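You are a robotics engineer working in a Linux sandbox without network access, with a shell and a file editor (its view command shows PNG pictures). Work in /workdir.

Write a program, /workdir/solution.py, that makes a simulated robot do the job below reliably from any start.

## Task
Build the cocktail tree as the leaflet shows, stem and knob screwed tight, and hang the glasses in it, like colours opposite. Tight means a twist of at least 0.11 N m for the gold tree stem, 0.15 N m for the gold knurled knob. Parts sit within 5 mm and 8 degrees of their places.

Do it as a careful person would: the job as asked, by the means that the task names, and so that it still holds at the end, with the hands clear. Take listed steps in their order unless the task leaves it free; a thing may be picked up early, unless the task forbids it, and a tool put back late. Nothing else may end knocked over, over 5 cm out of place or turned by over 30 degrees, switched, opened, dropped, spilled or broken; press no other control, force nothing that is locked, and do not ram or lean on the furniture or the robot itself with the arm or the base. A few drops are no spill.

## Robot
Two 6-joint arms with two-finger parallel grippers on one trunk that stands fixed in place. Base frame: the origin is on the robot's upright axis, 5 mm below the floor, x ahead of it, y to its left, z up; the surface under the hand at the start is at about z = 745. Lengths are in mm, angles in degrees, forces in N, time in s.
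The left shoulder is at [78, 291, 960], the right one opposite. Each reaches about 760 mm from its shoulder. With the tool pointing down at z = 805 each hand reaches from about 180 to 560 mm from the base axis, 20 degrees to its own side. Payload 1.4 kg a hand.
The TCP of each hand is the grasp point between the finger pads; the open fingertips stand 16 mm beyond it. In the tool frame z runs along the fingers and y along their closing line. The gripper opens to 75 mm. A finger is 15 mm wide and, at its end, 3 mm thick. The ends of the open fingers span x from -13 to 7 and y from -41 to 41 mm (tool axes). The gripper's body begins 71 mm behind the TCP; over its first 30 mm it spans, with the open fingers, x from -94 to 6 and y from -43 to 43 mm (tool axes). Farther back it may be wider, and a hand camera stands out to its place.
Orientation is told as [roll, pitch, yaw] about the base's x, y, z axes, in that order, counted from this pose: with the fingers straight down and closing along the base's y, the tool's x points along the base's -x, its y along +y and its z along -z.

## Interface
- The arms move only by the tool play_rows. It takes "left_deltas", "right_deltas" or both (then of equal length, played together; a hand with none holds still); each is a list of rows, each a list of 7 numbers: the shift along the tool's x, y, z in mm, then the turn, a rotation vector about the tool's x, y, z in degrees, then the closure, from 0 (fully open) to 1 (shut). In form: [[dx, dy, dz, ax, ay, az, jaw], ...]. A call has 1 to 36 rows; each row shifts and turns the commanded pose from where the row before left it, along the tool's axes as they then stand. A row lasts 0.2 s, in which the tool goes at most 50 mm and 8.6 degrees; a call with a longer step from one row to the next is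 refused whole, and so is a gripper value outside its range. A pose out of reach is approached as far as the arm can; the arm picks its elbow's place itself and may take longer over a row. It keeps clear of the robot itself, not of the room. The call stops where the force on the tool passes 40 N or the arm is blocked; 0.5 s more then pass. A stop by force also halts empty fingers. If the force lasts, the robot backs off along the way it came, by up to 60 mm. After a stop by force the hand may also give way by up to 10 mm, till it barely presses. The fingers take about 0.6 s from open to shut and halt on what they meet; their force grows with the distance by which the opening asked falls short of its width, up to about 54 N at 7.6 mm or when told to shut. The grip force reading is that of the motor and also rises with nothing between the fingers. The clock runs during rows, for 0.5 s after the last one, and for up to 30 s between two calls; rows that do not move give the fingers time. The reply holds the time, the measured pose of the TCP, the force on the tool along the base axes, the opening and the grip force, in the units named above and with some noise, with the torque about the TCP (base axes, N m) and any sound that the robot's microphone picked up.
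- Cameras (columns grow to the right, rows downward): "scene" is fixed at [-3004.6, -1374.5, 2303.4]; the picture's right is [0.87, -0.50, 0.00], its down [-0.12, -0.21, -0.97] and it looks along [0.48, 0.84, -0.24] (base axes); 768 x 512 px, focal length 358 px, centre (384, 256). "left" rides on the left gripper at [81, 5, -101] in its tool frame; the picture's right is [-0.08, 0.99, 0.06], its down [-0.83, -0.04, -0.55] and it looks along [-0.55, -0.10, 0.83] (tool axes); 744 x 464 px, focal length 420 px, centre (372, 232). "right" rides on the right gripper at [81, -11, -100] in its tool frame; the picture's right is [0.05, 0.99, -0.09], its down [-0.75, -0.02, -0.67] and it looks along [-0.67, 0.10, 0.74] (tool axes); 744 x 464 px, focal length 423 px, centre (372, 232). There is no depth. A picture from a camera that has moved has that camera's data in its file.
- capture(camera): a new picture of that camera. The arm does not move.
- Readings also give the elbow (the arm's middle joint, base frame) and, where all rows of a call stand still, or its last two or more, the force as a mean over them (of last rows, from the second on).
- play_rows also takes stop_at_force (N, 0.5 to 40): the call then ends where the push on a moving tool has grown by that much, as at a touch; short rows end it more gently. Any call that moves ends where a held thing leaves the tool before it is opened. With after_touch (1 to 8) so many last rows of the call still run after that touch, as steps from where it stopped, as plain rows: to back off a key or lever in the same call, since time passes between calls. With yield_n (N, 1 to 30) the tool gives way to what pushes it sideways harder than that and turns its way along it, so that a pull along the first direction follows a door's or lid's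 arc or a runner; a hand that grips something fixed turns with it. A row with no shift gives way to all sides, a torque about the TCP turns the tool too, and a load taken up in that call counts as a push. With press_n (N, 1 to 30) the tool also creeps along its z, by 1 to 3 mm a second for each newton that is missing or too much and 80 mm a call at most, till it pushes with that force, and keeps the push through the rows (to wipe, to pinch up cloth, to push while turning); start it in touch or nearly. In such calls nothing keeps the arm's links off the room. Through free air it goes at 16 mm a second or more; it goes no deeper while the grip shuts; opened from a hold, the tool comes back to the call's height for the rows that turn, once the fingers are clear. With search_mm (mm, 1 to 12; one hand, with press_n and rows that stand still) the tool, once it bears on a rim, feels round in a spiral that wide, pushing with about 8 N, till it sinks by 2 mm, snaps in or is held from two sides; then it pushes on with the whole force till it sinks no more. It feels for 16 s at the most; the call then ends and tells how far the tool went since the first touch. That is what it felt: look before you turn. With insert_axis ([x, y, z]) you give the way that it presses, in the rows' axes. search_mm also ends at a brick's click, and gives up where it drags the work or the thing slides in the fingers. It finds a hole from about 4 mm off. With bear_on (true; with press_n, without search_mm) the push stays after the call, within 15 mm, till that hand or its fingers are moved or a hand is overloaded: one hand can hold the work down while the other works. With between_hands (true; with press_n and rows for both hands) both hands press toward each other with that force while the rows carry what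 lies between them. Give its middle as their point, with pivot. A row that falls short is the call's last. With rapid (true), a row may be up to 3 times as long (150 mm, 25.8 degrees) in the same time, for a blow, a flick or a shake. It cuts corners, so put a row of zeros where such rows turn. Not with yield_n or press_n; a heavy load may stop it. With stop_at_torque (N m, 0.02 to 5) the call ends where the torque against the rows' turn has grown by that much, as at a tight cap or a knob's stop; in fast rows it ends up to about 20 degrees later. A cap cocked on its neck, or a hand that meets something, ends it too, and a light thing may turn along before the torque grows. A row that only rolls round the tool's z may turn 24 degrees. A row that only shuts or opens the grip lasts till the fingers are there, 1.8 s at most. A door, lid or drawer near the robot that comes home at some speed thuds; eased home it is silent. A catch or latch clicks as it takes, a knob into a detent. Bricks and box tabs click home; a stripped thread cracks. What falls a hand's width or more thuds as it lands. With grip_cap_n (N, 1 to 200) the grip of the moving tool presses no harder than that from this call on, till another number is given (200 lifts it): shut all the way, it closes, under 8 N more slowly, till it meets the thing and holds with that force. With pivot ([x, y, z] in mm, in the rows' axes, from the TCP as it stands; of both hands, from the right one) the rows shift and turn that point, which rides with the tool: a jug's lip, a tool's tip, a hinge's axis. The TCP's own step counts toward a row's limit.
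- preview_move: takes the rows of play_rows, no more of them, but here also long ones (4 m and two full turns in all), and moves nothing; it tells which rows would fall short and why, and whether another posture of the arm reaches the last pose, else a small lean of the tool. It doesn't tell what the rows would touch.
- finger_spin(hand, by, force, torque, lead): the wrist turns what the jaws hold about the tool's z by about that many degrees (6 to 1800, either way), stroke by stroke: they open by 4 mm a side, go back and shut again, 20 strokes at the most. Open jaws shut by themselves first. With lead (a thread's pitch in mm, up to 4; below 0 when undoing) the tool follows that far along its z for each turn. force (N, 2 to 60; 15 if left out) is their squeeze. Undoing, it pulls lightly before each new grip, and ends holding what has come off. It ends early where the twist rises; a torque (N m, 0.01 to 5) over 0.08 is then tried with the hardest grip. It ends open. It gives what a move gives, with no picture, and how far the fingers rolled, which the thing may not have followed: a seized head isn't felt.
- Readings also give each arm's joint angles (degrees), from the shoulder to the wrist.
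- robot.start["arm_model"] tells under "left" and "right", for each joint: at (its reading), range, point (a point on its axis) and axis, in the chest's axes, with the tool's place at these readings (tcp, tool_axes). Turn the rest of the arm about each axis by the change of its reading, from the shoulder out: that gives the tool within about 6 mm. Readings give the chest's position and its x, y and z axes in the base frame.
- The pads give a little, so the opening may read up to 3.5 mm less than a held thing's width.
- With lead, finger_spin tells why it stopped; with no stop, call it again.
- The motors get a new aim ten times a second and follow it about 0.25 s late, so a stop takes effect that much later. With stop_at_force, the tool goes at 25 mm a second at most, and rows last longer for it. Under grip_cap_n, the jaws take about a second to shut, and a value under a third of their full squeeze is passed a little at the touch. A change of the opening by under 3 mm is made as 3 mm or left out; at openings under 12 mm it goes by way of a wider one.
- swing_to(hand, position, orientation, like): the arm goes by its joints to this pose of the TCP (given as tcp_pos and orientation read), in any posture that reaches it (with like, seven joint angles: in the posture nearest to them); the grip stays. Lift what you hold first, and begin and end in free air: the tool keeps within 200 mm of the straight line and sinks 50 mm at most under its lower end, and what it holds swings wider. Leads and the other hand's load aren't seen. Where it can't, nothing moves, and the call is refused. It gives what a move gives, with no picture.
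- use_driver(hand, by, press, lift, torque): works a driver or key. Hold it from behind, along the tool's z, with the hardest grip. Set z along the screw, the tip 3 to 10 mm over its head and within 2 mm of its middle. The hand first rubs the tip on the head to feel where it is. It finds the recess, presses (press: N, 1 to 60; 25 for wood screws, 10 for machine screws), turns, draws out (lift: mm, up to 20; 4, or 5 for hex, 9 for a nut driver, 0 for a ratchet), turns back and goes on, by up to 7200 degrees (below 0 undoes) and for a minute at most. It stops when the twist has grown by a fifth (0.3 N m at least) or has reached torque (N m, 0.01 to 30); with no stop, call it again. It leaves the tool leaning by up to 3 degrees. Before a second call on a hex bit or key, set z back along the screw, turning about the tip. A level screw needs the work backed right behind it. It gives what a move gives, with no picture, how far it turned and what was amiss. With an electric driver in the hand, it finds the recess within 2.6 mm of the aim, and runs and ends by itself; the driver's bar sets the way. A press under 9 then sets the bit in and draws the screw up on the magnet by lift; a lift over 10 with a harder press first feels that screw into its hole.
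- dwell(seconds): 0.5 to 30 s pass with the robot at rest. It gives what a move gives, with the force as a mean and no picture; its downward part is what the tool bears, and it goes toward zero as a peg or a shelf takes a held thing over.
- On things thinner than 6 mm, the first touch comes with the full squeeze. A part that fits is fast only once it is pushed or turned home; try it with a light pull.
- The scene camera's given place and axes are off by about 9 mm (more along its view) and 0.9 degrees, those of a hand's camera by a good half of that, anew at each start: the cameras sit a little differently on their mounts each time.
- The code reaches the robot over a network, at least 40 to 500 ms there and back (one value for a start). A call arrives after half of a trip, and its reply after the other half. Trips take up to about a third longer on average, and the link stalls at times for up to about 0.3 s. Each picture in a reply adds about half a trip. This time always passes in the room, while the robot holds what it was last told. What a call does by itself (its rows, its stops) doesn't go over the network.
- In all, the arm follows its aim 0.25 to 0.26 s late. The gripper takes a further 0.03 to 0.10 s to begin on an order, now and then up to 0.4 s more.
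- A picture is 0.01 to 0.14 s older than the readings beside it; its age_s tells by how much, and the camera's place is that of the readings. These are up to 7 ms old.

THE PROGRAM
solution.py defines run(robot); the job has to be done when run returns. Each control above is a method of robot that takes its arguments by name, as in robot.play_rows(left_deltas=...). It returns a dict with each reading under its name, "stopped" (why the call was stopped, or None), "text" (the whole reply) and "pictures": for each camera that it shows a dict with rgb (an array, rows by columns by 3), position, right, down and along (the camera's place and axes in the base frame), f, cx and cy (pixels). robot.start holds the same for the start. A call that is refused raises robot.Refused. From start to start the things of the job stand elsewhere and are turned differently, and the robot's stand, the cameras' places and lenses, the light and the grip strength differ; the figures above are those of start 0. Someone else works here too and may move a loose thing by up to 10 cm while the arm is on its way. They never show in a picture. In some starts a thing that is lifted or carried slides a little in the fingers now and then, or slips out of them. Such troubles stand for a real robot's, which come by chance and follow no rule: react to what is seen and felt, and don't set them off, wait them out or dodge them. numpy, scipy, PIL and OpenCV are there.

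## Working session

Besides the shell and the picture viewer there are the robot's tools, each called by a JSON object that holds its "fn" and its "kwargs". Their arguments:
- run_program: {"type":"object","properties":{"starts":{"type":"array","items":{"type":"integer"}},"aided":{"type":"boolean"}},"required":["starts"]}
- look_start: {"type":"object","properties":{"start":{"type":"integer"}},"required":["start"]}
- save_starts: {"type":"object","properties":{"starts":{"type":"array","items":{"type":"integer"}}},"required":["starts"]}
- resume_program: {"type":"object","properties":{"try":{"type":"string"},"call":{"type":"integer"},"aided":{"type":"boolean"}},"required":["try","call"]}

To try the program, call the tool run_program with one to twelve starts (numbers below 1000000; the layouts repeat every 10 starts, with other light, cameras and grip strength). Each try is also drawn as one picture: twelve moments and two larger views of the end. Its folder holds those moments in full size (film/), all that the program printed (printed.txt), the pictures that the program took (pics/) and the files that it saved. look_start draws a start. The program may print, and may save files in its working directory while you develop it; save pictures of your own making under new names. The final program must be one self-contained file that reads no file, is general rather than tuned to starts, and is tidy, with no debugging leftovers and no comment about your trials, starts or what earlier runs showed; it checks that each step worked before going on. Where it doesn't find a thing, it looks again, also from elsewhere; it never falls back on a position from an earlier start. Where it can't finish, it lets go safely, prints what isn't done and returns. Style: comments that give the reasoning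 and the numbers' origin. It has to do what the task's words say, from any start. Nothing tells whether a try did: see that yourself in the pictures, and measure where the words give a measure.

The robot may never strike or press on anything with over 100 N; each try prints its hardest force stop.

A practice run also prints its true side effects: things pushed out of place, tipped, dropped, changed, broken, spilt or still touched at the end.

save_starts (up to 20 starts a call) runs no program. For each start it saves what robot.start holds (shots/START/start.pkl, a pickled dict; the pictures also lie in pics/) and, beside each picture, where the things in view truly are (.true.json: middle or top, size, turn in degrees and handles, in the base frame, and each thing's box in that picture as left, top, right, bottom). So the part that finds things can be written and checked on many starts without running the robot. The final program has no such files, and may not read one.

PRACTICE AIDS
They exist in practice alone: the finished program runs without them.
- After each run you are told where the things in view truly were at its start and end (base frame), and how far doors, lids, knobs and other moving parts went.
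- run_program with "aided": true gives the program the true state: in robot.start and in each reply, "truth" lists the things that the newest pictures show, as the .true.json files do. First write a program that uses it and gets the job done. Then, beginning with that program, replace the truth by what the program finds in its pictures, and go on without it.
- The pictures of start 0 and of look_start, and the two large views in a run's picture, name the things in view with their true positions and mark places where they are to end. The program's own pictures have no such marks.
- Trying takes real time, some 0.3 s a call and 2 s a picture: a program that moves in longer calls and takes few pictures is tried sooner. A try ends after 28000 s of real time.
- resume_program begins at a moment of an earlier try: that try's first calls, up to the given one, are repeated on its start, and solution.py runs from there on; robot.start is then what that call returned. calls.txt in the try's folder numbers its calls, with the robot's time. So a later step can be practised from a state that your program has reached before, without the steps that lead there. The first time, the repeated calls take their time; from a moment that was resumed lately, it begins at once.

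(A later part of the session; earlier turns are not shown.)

```bash
cd /workdir; wc -l src/*.py; cat src/a_base.py src/c_parts.py src/e_arm.py
```

```text
   103 src/a_base.py
   113 src/b_shape.py
    87 src/c_parts.py
   172 src/d_vision.py
   154 src/e_arm.py
   468 src/f_world.py
   234 src/g_motion.py
   312 src/h_plan.py
   249 src/i_handling.py
   447 src/j_build.py
  2339 total
"""Builds the cocktail tree and hangs the glasses in it.

Lengths are in mm and angles in degrees unless a name says otherwise. Poses are 4 x 4 matrices.
"""
import collections
import copy
import functools
import itertools

import cv2
import numpy as np
from scipy.sparse.csgraph import dijkstra
from scipy.spatial import ConvexHull, cKDTree
from scipy.spatial.transform import Rotation

# ======================================================================================================
# Geometry
# ======================================================================================================

X, Y, Z = np.eye(3)
DEG = np.pi / 180
norm = np.linalg.norm


def unit(v):
    v = np.asarray(v, float)
    return v / (norm(v, axis=-1, keepdims=True) + 1e-12)


def rot(vector):
    """Rotation matrix of a rotation vector."""
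    return cv2.Rodrigues(np.asarray(vector, float) * DEG)[0]


def rotvec(R):
    return Rotation.from_matrix(R[:3, :3]).as_rotvec() / DEG


def angle_between(a, b):
    return np.arccos(np.clip(unit(a) @ unit(b), -1, 1)) / DEG


def swing(a, b):
    """The smallest rotation that takes direction a to direction b."""
    axis = np.cross(a, b)
    if norm(axis) < 1e-9:
        axis = np.cross(a, X if abs(unit(a)[0]) < 0.9 else Y)
    return rot(unit(axis) * angle_between(a, b))


def pose(R=None, p=None):
    T = np.eye(4)
    if R is not None:
        T[:3, :3] = R[:3, :3]
    if p is not None:
        T[:3, 3] = p
    return T


def inv(T):
    return pose(T[:3, :3].T, -T[:3, :3].T @ T[:3, 3])


def apply(T, points):
    return np.asarray(points, float) @ T[:3, :3].T + T[:3, 3]


def shifted(T, by):
    return pose(T, T[:3, 3] + by)


def nudged(T, step):
    """T shifted by step[:3] and turned about its own origin by step[3:], both in its parent's axes."""
    return pose(rot(step[3:6]) @ T[:3, :3], T[:3, 3] + step[:3])


def step_between(A, B):
    """The step for which nudged(A, step) is B."""
    return np.r_[B[:3, 3] - A[:3, 3], rotvec(B[:3, :3] @ A[:3, :3].T)]


def step_map(R, lever=(0, 0, 0)):
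    """6 x 6 matrix that re-expresses a step through R and refers it to a point `lever` away."""
    M = np.zeros((6, 6))
    M[:3, :3] = M[3:, 3:] = R[:3, :3]
    M[:3, 3:] = np.cross(R[:3, :3].T, lever).T * DEG
    return M


def spread(shift, turn):
    """Covariance of a step from standard deviations (numbers or triples)."""
    return np.diag(np.r_[np.broadcast_to(shift, 3), np.broadcast_to(turn, 3)].astype(float) ** 2)


def circle(count, phase=0.0):
    a = (np.arange(count) + phase) * 2 * np.pi / count
    return np.c_[np.cos(a), np.sin(a), np.zeros(count)]


def box(xs, ys, zs):
    return np.array(list(itertools.product(xs, ys, zs)), float)


# ======================================================================================================
# The parts. Their measures come from outlines fitted to close pictures taken from several sides.
# Each part's origin is the middle of the face that it sits on in the finished tree, with z up.
# ======================================================================================================

BOSS_TOP, FOOT_STUD_TOP = 28.0, 41.0
COLLAR_TOP, STEM_LENGTH = 121.0, 156.0
HUB_HEIGHT, SOCKET_RADIUS = 26.0, 17.5
PEG_LENGTH, RING_MIDDLE = 20.0, np.array([82.5, 0.0, 14.0])
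BOSS = [(21.8, 24), (21.8, BOSS_TOP)]  # (radius, z) of the gold disc on the foot
GLASS_SINKS = 27.0  # the glass's shoulder meets the ring this far above its base


class Kind:
    """A sort of thing: its shape, how many there are, and the (rotation, height) in which it rests on a plane."""

    def __init__(self, name, shape, count, rests, period=360):
        self.name, self.shape, self.count, self.rests, self.period = name, shape, count, rests, period
        self.colour = shape.colours[0]
        self.cell = 2.0 if shape.radius < 35 else 2.5 if shape.radius < 85 else 6.0
        low, high = shape.points.min(0), shape.points.max(0)
        grid = box(*[np.arange(a + self.cell / 2, b, self.cell) for a, b in zip(low, high)])
        depth = -shape.distance(grid)
        self.bulk = grid[(depth > 0) & (depth < 1.6 * self.cell)]  # enough points to draw its silhouette
        both = np.vstack([shape.points, self.bulk[:0 if self.cell > 3 else None]])
        self.skin = both[np.unique(both // 11, axis=0, return_index=True)[1]]  # and to keep it clear of others


def make_kinds():
    upright, lying = (np.eye(3), 0.0), rot(90 * Y)
    foot = Shape(2.5, True).add_turned([(90, 0), (90, 22.5), (88.6, 24)], MARBLE)
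    foot.add_turned(BOSS, GOLD)
    foot.add_piece(np.vstack([circle(8) * 4 + Z * z for z in (BOSS_TOP, FOOT_STUD_TOP)]), GOLD)
    stem = Shape(2.0, True).add_turned([(20, 0), (20, 3.6), (11.1, 15.8), (11.1, 109), (18, 117), (18, COLLAR_TOP),
                                        (5, COLLAR_TOP), (5, 144.2), (2.8, 144.2), (2.8, STEM_LENGTH)], GOLD)
    knob = Shape(1.2, True).add_turned([(10.7, 0), (10.7, 3.7), (7.8, 8.1), (7.8, 14), (11.1, 18.1), (11.1, 36.1),
                                        (6.5, 43), (1.7, 45)], GOLD)
    hub = Shape(2.0).add_solid(box((-28, 28), (-28, 28), (0, HUB_HEIGHT)), WALNUT)
    for z, up in ((HUB_HEIGHT, 1), (0, -1)):
        hub.add_hole(circle(16)[::up] * 5.7 + Z * z, Z * up, WALNUT)
        for out in circle(4):
            hub.add_hole(circle(4, 0.5)[::up] * 5.4 * 2 ** 0.5 + out * SOCKET_RADIUS + Z * z, Z * up, WALNUT)
    branch = Shape(2.0).add_turned([(26.6, 6), (26.6, 14)], GOLD, bore=21.4, at=RING_MIDDLE * X)
    branch.add_solid(box((-5, 58), (-5.5, 5.5), (0, 14)), GOLD)
    branch.add_solid(box((-5, 5), (-4.7, 4.7), (0.5 - PEG_LENGTH, 1)), GOLD)
    rest = Shape(5.0).add_solid(box((-125, 125), (-37, 37), (0, 24)), BEECH)
    # A branch rests on peg and ring (tilted by 14), level in the rest, on either side, on its back, or leaning.
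    branch_rests = [(rot(14 * Y), 20.6), (np.eye(3), 23.0), (rot(180 * X), 14.0)]
    for side in (-1, 1):
        branch_rests += [(rot(-14.5 * Y) @ rot(90 * side * X), 6.6), (rot(-10 * Y) @ rot(40 * side * X), 17.0)]
    kinds = [Kind("foot", foot, 1, [upright]), Kind("branch rest", rest, 1, [upright], 180),
             Kind("hub", hub, 1, [upright, (lying, 28.0)], 90),
             Kind("stem", stem, 1, [upright, (rot(91 * Y), 20.0)]), Kind("branch", branch, 4, branch_rests),
             Kind("knob", knob, 1, [upright, (lying, 11.1)])]
    for name, colour in (("pink glass", PINK), ("purple glass", PURPLE)):
        glass = Shape(2.5, True).add_turned([(16.3, 0), (20.3, 25.5), (28, 30), (28, 74)], colour)
        glass.add_hole(circle(48) * 25.8 + Z * 74, Z, colour)
        kinds.append(Kind(name, glass, 2, [upright, (lying, 28.0)]))
    return kinds


KINDS = FOOT, REST, HUB, STEM, BRANCH, KNOB, PINK_GLASS, PURPLE_GLASS = make_kinds()
PARTS, GLASSES = KINDS[2:], KINDS[-2:]

# A finger is a blade: (z, x of its back edge, thickness of its front edge) in the tool frame, from pictures.
FINGER = [(16, -6, 2.2), (0, -19.9, 5.1), (-12.3, -28.5, 7.2), (-28, -43, 13.7), (-40, -61, 18.7), (-56, -100, 24)]
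FINGER_FRONT = 6.2


@functools.lru_cache(maxsize=64)
def hand_shape(opening):
    hand = Shape(1.5)
    for side in (-1, 1):
        cuts = [np.array([[FINGER_FRONT, 0, z], [FINGER_FRONT, thick, z], [back, min(thick, 3), z], [back, 0, z]])
                for z, back, thick in FINGER]
        cuts = [(cut + Y * (opening / 2 + 0.4)) * [1, side, 1] for cut in cuts]
        for a, b in zip(cuts, cuts[1:]):
            hand.add_piece(np.vstack([a, b]), BLACK)
            if b[0, 2] >= -40:
                hand.add_line(a[1], b[1], X, side * unit(np.cross(b[1] - a[1], a[2] - a[1])), BLACK)
            if b[0, 2] >= -28:
                hand.add_line(a[3], b[3], -side * Y, unit(np.cross(Y, b[3] - a[3])), BLACK)
        hand.add_line(cuts[0][0], cuts[0][3], -side * Y, Z, BLACK)
    half = max(43.0, opening / 2 + 24)
    return hand.add_piece(box((-100, 7), (-half, half), (-88, -55)), BLACK)


# ======================================================================================================
# The arms: kinematics, and a model of how the true pose differs from the one that is read
# ======================================================================================================

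# Link measures and joint ranges as in robot.start["arm_model"], without its fixed third joint.
SHOULDER_OUT, UPPER_ARM, FOREARM, FOREARM_BEND, WRIST, TOOL_LENGTH, TOOL_ASIDE = 20, 264, 252.24, 13.76, 74, 166.6, 44
JOINT_LOW, JOINT_HIGH = np.array([-148, -88, 2, -88, 2, -118.0]), np.array([173, 118, 175, 88, 178, 118.0])
USUAL_JOINTS = np.array([15, 25, 85, 60, 90, 0.0])
DOWN = np.diag([-1.0, 1.0, -1.0])  # the tool's axes at orientation [0, 0, 0]

# Standard deviations of the error model: shift and tilt of the arm's base, then for each joint its offset, its
# sag under gravity (per N m), and its error growing with the angle and with its square (per 100 degrees).
ERROR_SPREAD = np.r_[7, 7, 7, 1, 1, 1.5, 1.5, 1.5, 2, 2, 2, 0, 0.15, 0.2, 0.8, 0.8, 0, [1.2] * 6, [0.5] * 6]

LINK = {name: Shape().add_piece(box(*spans), BLACK) for name, spans in {
    "upper arm": ((-45, 45), (-45, 45), (-40, 300)), "forearm": ((-75, 45), (-45, 45), (-40, 290)),
    "wrist": ((-95, 32), (-32, 32), (-70, 32)), "motor": ((-100, -12), (-32, 32), (-200, -85)),
    "camera": ((-20, 112), (-26, 26), (-135, -90))}.items()}


def frame(z, x):
    """Axes with the given z, and x as near to the given direction as can be."""
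    z = unit(z)
    y = unit(np.cross(z, x))
    return np.stack([np.cross(y, z), y, np.broadcast_to(z, y.shape)], axis=-1)


def poses(R, p):
    T = np.zeros(np.broadcast_shapes(np.shape(R)[:-2], np.shape(p)[:-1]) + (4, 4))
    T[..., :3, :3], T[..., :3, 3], T[..., 3, 3] = R, p, 1
    return T


class Posture:
    """Forward kinematics for one set of joint angles or a stack of them."""

    def __init__(self, arm, joints):
        q = np.moveaxis(np.asarray(joints) * DEG, -1, 0)[..., None]
        out = np.cos(q[0]) * X - arm.side * np.sin(q[0]) * Y
        across = np.cross(Z, out)

        def pitched(a):
            return np.sin(a) * out + np.cos(a) * Z

        self.shoulder = arm.base + SHOULDER_OUT * out
        self.elbow = self.shoulder + UPPER_ARM * pitched(q[1])
        self.wrist = self.elbow + FOREARM * pitched(q[1] + q[2] - FOREARM_BEND * DEG)
        self.ahead, self.under = pitched(q[1] + q[2] + q[3]), pitched(q[1] + q[2] + q[3] + np.pi / 2)
        self.knuckle = self.wrist + WRIST * self.ahead
        z = np.sin(q[4]) * self.ahead - arm.side * np.cos(q[4]) * across
        x = np.cos(q[5]) * self.under - arm.side * np.sin(q[5]) * np.cross(z, self.under)
        self.tool = poses(frame(z, x), self.knuckle + TOOL_LENGTH * z + TOOL_ASIDE * x)
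        self.pivots = [arm.base, self.shoulder, self.elbow, self.wrist, self.knuckle, self.knuckle]
        self.axes = [-arm.side * Z, across, across, across, -arm.side * self.under, -arm.side * z]

    def gravity(self):
        """Rough torque (N m) of the links' weight on each joint; the sag that goes with it is estimated."""
        weights = [(14, (self.shoulder + self.elbow) / 2), (10, (self.elbow + self.wrist) / 2), (5, self.wrist),
                   (10, self.knuckle + 55 * self.tool[..., :3, 2])]
        return np.stack([sum((np.cross(at - pivot, -Z * newton / 1000) * axis).sum(-1) for newton, at in weights[k:])
                         for k, pivot, axis in zip((0, 0, 1, 2, 3, 3), self.pivots, self.axes)], axis=-1)


class Arm:
    """One arm. `read` and `aim` are tool poses as the robot counts them; true_pose() corrects such a pose."""

    def __init__(self, name, start):
        self.name, self.side = name, 1 if name == "left" else -1
        self.base = np.array(start["chest position"]) + [60, 300 * self.side, 0]
        self.errors, self.wobble = np.zeros(len(ERROR_SPREAD)), np.zeros(6)
        self.note(start)
        self.aim, self.adrift, self.jaw = self.read, False, 1 - min(self.opening, 75) / 75
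        self.lens = {key: start["pictures"][name][key] for key in ("f", "cx", "cy")}
        model = start["arm_model"][name]
        exact = pose(Rotation.from_matrix(np.array(model["tool_axes"]).T).as_matrix(), self.read[:3, 3])
        self.told_mount = inv(exact) @ camera_pose(start["pictures"][name])
        self.pictured_at, self.whites, self.held = self.joints(self.read), [], None

    def note(self, reply):
        turn = Rotation.from_euler("xyz", reply[self.name + "_orientation"], degrees=True).as_matrix()
        self.read = pose(turn @ DOWN, reply[self.name + "_tcp_pos"])
        self.opening, self.twist = reply[self.name + "_width"], reply[self.name + "_ft_torque"][2]

    def joints(self, T):
        """Inverse kinematics, elbow up, for one tool pose or a stack; NaN where it is out of reach."""
        x, z = T[..., :3, 0], T[..., :3, 2]
        knuckle = T[..., :3, 3] - TOOL_LENGTH * z - TOOL_ASIDE * x - self.base
        out = unit(knuckle * [1, 1, 0])
        pitch = (np.arctan2((z * out).sum(-1), z[..., 2]) + 0.5) % (2 * np.pi) - 0.5
        under = np.cos(pitch)[..., None] * out - np.sin(pitch)[..., None] * Z
        r = (knuckle * out).sum(-1) - SHOULDER_OUT - WRIST * np.sin(pitch)
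        h = knuckle[..., 2] - WRIST * np.cos(pitch)
        cosine = (r * r + h * h - UPPER_ARM ** 2 - FOREARM ** 2) / (2 * UPPER_ARM * FOREARM)
        bend = np.arccos(np.where(abs(cosine) <= 1.002, np.clip(cosine, -1, 1), np.nan))
        lift = np.arctan2(r, h) - np.arctan2(FOREARM * np.sin(bend), UPPER_ARM + FOREARM * np.cos(bend))
        bend = bend + FOREARM_BEND * DEG
        aside = np.arcsin(np.clip((z * np.cross(Z, out)).sum(-1), -1, 1))
        roll = np.arctan2((np.cross(under, x) * z).sum(-1), (under * x).sum(-1))
        return np.stack([-self.side * np.arctan2(out[..., 1], out[..., 0]), lift, bend, pitch - lift - bend,
                         np.pi / 2 + self.side * aside, -self.side * roll], axis=-1) / DEG

    def error_terms(self, q):
        away = (q - USUAL_JOINTS) / 100
        return np.stack([np.ones_like(q), Posture(self, q).gravity(), away, away ** 2], axis=-2)

    def joint_errors(self, q):
        return (self.error_terms(q) * self.errors[5:].reshape(4, 6)).sum(-2)

    def base_error(self):
        return pose(rot([*self.errors[3:5], 0]), self.base + self.errors[:3]) @ pose(p=-self.base)

    def true_pose(self, read):
        q = self.joints(read)
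        return nudged(self.base_error() @ Posture(self, q + self.joint_errors(q)).tool, self.wobble)

    def joints_for(self, T):
        """The joint readings at which the tool truly is at T (one pose or a stack)."""
        T = poses(rot(-self.wobble[3:]) @ T[..., :3, :3], T[..., :3, 3] - self.wobble[:3])
        true = self.joints(inv(self.base_error()) @ T)
        return true - self.joint_errors(true - self.errors[5:11])

    def locate(self, size):
        """The true tool pose and its derivative by the estimator's state."""
        q = self.joints(self.read)
        posture, T = Posture(self, q + self.joint_errors(q)), self.true_pose(self.read)
        by_joint = np.array([np.r_[np.cross(axis, posture.tool[:3, 3] - pivot) * DEG, axis]
                             for pivot, axis in zip(posture.pivots, posture.axes)]).T
        J = np.zeros((6, size))
        J[:, self.slots] = np.hstack([step_map(np.eye(3), T[:3, 3] - self.base)[:, :5],
                                      *(by_joint * term for term in self.error_terms(q)), np.eye(6)])
        return T, J

    def correct(self, step):
        self.errors, self.wobble = self.errors + step[:-6], self.wobble + step[-6:]

    @property
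    def T(self):
        return self.true_pose(self.read)

    def bodies(self):
        """The arm as (shape, pose) bodies, to tell what it hides from the other camera."""
        p, T = Posture(self, self.joints(self.read)), self.T
        ahead = [np.cross(p.axes[1], b - a) for a, b in ((p.shoulder, p.elbow), (p.elbow, p.wrist))]
        return [(hand_shape(round(self.opening)), T), (LINK["motor"], T), (LINK["camera"], T),
                (LINK["wrist"], pose(frame(p.ahead, p.under), p.knuckle)),
                (LINK["upper arm"], pose(frame(p.elbow - p.shoulder, ahead[0]), p.shoulder)),
                (LINK["forearm"], pose(frame(p.wrist - p.elbow, ahead[1]), p.elbow))]


def camera_pose(data):
    axes = np.array([data["right"], data["down"], data["along"]]).T
    return pose(Rotation.from_matrix(axes).as_matrix(), data["position"])
```

```bash
cd /workdir; cat src/i_handling.py
```

```text
# ======================================================================================================
# Looking, picking and putting down
# ======================================================================================================

PARKED = np.array([-15, -25, 100, 65, 90, 0.0])  # the hand high over its own side


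class Handler(Rig):
    def __init__(self, robot):
        super().__init__(robot)
        self.attempted, self.lost_at = None, None

    def park(self, arm):
        if not norm(arm.joints(arm.read) - PARKED) < 8:
            self.travel(arm, PARKED)

    def go(self, arm, T):
        """Travels to the true pose T, with the other arm out of the way."""
        self.park(self.other(arm))
        self.travel(arm, arm.joints_for(T))

    def viewpoint(self, arm, marks, distances, elevations, subjects, shunned):
        """The best (cost, joints) from which the arm's camera sees the marks, away from the shunned eye points."""
        # The clear part of the picture lies between its top edge, 29 degrees from its middle, and the fingertips.
        slant = (angle_between(arm.camera.local[:3, 2], Z) - 29 + 36) / 2
        sight, tools, costs = rot(-slant * Y) @ Z, [], []
        for azimuth, (i, distance), (k, elevation) in itertools.product(
                range(-170, 180, 10), enumerate(distances), enumerate(elevations)):
            R = rot(azimuth * Z) @ rot((elevation + slant - 90) * Y) @ DOWN
            tools.append(pose(R, marks.mean(0) - R @ (distance * sight + arm.camera.local[:3, 3])))
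            costs.append(0.7 * (i + k))
        joints, eyes = arm.joints_for(np.array(tools)), carried(np.array(tools), arm.camera.local[None, :3, 3])[:, 0]
        costs += 2 * reach_cost(joints) + np.nan_to_num(norm((joints - arm.joints(arm.read)) * LEVER, axis=1)) / 900
        for eye in shunned:
            costs += 4 * np.clip(1 - norm(eyes - eye, axis=1) / 150, 0, 1)
        obstacles, best = Obstacles(self.world, arm, other_arm=self.other(arm).held is not None), (np.inf, None)
        screens = [(shape, inv(T)) for shape, T, _ in obstacles.bodies if all(norm(T - t.T) > 0 for t in subjects)]
        order = np.argsort(costs)[:np.isfinite(costs).sum()]
        for batch in np.array_split(order, len(order) // 30 + 1):
            batch = batch[costs[batch] < best[0]]
            for index in batch[obstacles.of_postures(joints[batch], 75) > TRAVEL_MARGIN + 2] if len(batch) else ():
                hidden = np.any([shape.entry(apply(T, eyes[index]), apply(T, marks)) < 1 for shape, T in screens], axis=0)
                best = min(best, (costs[index] + 8 * hidden.mean(), joints[index]), key=lambda entry: entry[0])
        return best

    def inspect(self, marks, distances=(260, 330, 420), elevations=(62, 50, 74, 38, 28), subjects=(), shunned=()):
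        """Takes a picture of some points with the empty hand that is best placed for it; returns that arm."""
        choices = [(*self.viewpoint(arm, np.atleast_2d(marks), distances, elevations, subjects, shunned), arm)
                   for arm in self.arms if not arm.held]
        cost, joints, arm = min(choices, key=lambda entry: entry[0])
        if np.isinf(cost):
            return None
        if not self.other(arm).held:
            self.park(self.other(arm))
        arm.jaw = 0.0  # what matters then shows between the fingers
        self.travel(arm, joints)
        self.look(arm)
        return arm

    def look_anew(self, thing, **view):
        self.inspect(apply(thing.T, thing.kind.skin), subjects=[thing], shunned=thing.tried_from[-4:], **view)

    def survey(self, kinds, near):
        """Looks over the table, from ever new places, until all things of the kinds are found."""
        world = self.world
        places = [(x, side * y) for x, y in ((360, 260), (330, 40), (380, 520), (560, 330), (560, 80), (220, 130),
                                             (560, 600), (720, 180), (720, 450), (230, 420), (330, 720))
                  for side in (1, -1)]
        if near is not None:
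            places = [near[:2], near[:2] - [70, 0]] + sorted(places, key=lambda place: norm(place - near[:2]))
        checked = []
        for place in places:
            for _ in range(4):
                unsure = [t for t in world.things if t.kind in world.lacking() and t.parent is world.table
                          and (not t.confirmed or t.misses) and checked.count(t) < 3]
                if unsure and world.pictures > 5:
                    checked.append(min(unsure, key=lambda t: norm(t.middle[:2])))
                    self.look_anew(checked[-1])
            if not set(kinds) & set(world.lacking()) and world.pictures > 5:
                break
            self.inspect(np.array([*place, world.height]), distances=(360, 300, 440))

    def hover(self, arm, T, up=0.0, back=0.0):
        """T raised or backed off as asked. Where the arm has no room for that, it leans outward or goes less far."""
        outward = np.cross(unit((T[:3, 3] - arm.base) * [1, 1, 0]), Z)
        options = np.array([nudged(backed_off(T, share * back), np.r_[share * up * Z, lean * outward])
                            for share, lean in itertools.product((1, 0.8, 0.6, 0.4), (0, 3, 6, 10))])
        joints = arm.joints_for(options)
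        fine = np.isfinite(reach_cost(joints))
        if not fine.any():
            raise Trouble(f"the {arm.name} arm has no room to approach")
        gaps = Obstacles(self.world, arm, other_arm=False).of_postures(joints[fine])
        return options[fine][np.argmax(gaps > min(0, gaps.max() - 3))]

    def approach(self, arm, thing, onward):
        """Sets the open fingers round a thing in the best of the ways with a finite onward cost; returns that way."""
        for _ in range(3):
            thing.local = squared_up(thing.kind, thing.local)
            obstacles = Obstacles(self.world, arm, [thing], other_arm=False)
            grasps, costs = taking(obstacles, thing.kind, thing.T, np.isfinite(onward).any(1))
            costs = costs + onward
            way, symmetry = np.unravel_index(costs.argmin(), costs.shape)
            if np.isinf(costs[way, symmetry]):
                raise Trouble(f"the {thing.kind.name} cannot be taken as planned")
            planned = self.attempted = thing.T @ grasps.tools[way, symmetry]
            arm.jaw = 1 - max(opening_for(grasps.width[way]), 45) / 75
            self.go(arm, self.hover(arm, planned, back=BACK_OFF + 12))
            self.look(arm)  # someone may have moved it meanwhile
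            if thing.seen_in != self.world.pictures:
                self.freely(arm, self.line(arm, self.hover(arm, arm.T, up=25, back=40), 25))
                self.look(arm)
            if thing.seen_in != self.world.pictures:
                thing.misses, self.lost_at = max(1, thing.misses), thing.middle
                raise Trouble(f"the {thing.kind.name} is not where it was")
            tool = thing.T @ grasps.tools[way, symmetry]
            if norm(step_between(planned, tool)) < 9:
                arm.jaw = 1 - opening_for(grasps.width[way]) / 75
                self.move(arm, self.hover(arm, tool, back=22), within=2.5)
                self.move(arm, tool, 8, within=1.3)
                return way
        raise Trouble(f"the {thing.kind.name} does not stay put")

    def pick(self, arm, thing, onward):
        grasps = GRASPS[thing.kind]
        thing.way = self.approach(arm, thing, onward)
        width, local = grasps.width[thing.way], inv(arm.T) @ thing.T
        self.shut(arm, grasps.force)
        if not width - 5 < arm.opening < width + 5:  # the pads give by up to 3.5 mm
            self.withdraw(arm, width)
            raise Trouble(f"the fingers did not close properly on the {thing.kind.name}")
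        # The closing fingers centre the thing and turn it square to them; the rest of its pose stays as it was.
        meant = min((inv(tool) for tool in grasps.tools[thing.way]), key=lambda T: norm(step_between(T, local)))
        off = local @ inv(meant)
        local = pose(rot(rotvec(off) * Y), off[:3, 3] * [1, 0, 1]) @ meant
        arm.held = thing
        self.world.attach(thing, arm, local, self.play_in_fingers(local, 1))
        self.move(arm, self.hover(arm, arm.T, up=LIFT), 8)
        self.check_hold(arm)

    @staticmethod
    def play_in_fingers(local, scale):
        """Covariance of a held thing's pose: it slides and swivels between the pads, but hardly across them."""
        about_pads = step_map(np.eye(3), local[:3, 3] - 5 * Z)
        return scale ** 2 * about_pads @ spread((1.5, 0.6, 1.5), (1.5, 4, 1.5)) @ about_pads.T

    def lost_load(self, arm):
        """Whether the fingers have shut on nothing where a thing was; it then has to be found again."""
        thing = arm.held
        if thing is None or arm.opening > GRASPS[thing.kind].width[thing.way] / 2 - 2:
            return False
        arm.held, self.lost_at = None, arm.T[:3, 3]
        self.world.forget(thing)
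        return True

    def check_hold(self, arm, watcher=None):
        """Makes sure that the hand still has its load, and sees how it sits."""
        thing = arm.held
        if self.lost_load(arm):
            raise Trouble(f"the {thing.kind.name} slipped out of the fingers")
        self.world.loosen(thing, self.play_in_fingers(thing.local, 0.3))
        self.look(arm)
        if watcher:
            self.look(watcher)

    def tool_for(self, arm, T):
        """The best tool pose that has the load at T, or None."""
        grasps = GRASPS[arm.held.kind].with_actual(arm.held, others=False)
        costs = grasp_costs(Obstacles(self.world, arm, other_arm=False, slack=2), grasps, T)[0]
        return T @ grasps.tools[0, costs.argmin()] if np.isfinite(costs.min()) else None

    @staticmethod
    def aligned(arm, tool, T):
        """The tool pose near the given one that has the load, as it now sits in the hand, at T."""
        load = tool @ arm.held.local
        if arm.held.kind.shape.is_round:
            T = pose(swing(load[:3, 2], T[:3, 2]) @ load[:3, :3], T[:3, 3])
        else:
            T = min(T @ GRASPS[arm.held.kind].symmetries, key=lambda option: norm(step_between(option, load)[3:]))
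        return T @ inv(arm.held.local)

    def withdraw(self, arm, width):
        self.open(arm, opening_for(max(width, arm.opening)))
        self.move(arm, self.hover(arm, arm.T, back=BACK_OFF), 12)

    def put_down(self, arm, stop, tool):
        world, thing = self.world, arm.held
        release, rest = (inv(world.table.T) @ T for T in (stop.release, stop.rest))
        self.go(arm, self.hover(arm, tool, up=LIFT))
        self.check_hold(arm)
        if room_around(world, apply(stop.rest, thing.kind.skin), [thing]).min() < 6:
            raise Trouble(f"the place for the {thing.kind.name} is no longer free")
        tool = self.aligned(arm, tool, world.table.T @ release)
        self.move(arm, shifted(tool, 6 * Z), 10, within=2)
        self.move(arm, shifted(tool, -4 * Z), 3)  # the soft joints take up what is too much
        arm.held = None
        world.attach(thing, world.table, rest, spread((6, 6, 1), (2, 2, 8)))
        self.withdraw(arm, arm.opening)
        self.look(arm)

    def fetch(self, thing, goals, arms, role):
        """Gets a thing into a hand that can bring it to one of the goals. Returns the arm, the goal and the tool pose."""
        for _ in range(6):
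            stops = goals()
            leg = plan_leg(self.world, thing, stops, arms, role)
            if leg is None:
                raise NoWay(thing)
            if not leg.arm.held:
                self.pick(leg.arm, thing, leg.onward)
            tool = self.attempted = self.tool_for(leg.arm, leg.stop.release)
            if tool is not None:
                if leg.stop in stops:
                    return leg.arm, leg.stop, tool
                self.put_down(leg.arm, leg.stop, tool)
        raise Trouble(f"the {thing.kind.name} would not come right in the hand")

    def lay_down(self, arm):
        """Puts the load on the nearest free place as it hangs in the fingers, and lets it settle as it will."""
        world, thing = self.world, arm.held
        grid = box(range(220, 640, 30), range(-720, 721, 30), [world.height])
        room = np.minimum(room_around(world, grid, [thing]), thing.kind.shape.radius + 30)
        for spot, yaw in itertools.product(grid[np.argsort(norm(grid - thing.middle, axis=1) - 10 * room)[:60]],
                                           (0, 45, -45, 90, -90)):
            R = rot(yaw * Z) @ thing.T[:3, :3]
            stop = Stop(pose(R, spot - [*(R @ thing.kind.shape.middle)[:2], (thing.kind.shape.points @ R[2]).min()]))
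            tool = self.attempted = self.tool_for(arm, stop.release)
            if tool is not None:
                return self.put_down(arm, stop, tool)
        raise Trouble(f"there is no place to put the {thing.kind.name} down")

    def draw_nearer(self, thing):
        """Hooks the shut fingertips over a part that lies too far away for a grasp, and draws it over the table."""
        arm = self.world.nearest_arm(thing.middle)
        arm.jaw = 0.4
        self.go(arm, self.hover(arm, plan_hook(self.world, arm, thing)[0], up=45))
        self.look(arm)
        if thing.misses:
            raise Trouble(f"the {thing.kind.name} is not where it was")
        tool, pull = plan_hook(self.world, arm, thing)
        arm.jaw, self.attempted = 0.98, tool
        self.go(arm, self.hover(arm, tool, up=22))
        self.move(arm, shifted(tool, 14 * Z), 8, within=2)
        self.move(arm, shifted(tool, -4 * Z), 4)  # about 2 N
        self.freely(arm, [shifted(arm.aim, pull * (k + 1) / 20) for k in range(20)])
        self.relax(arm)
        self.world.shove(thing, (arm.T[:3, 3] - tool[:3, 3]) * [0.8, 0.8, 0], 15)
        self.move(arm, self.hover(arm, arm.T, up=50), 10)
        self.look_anew(thing)
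```

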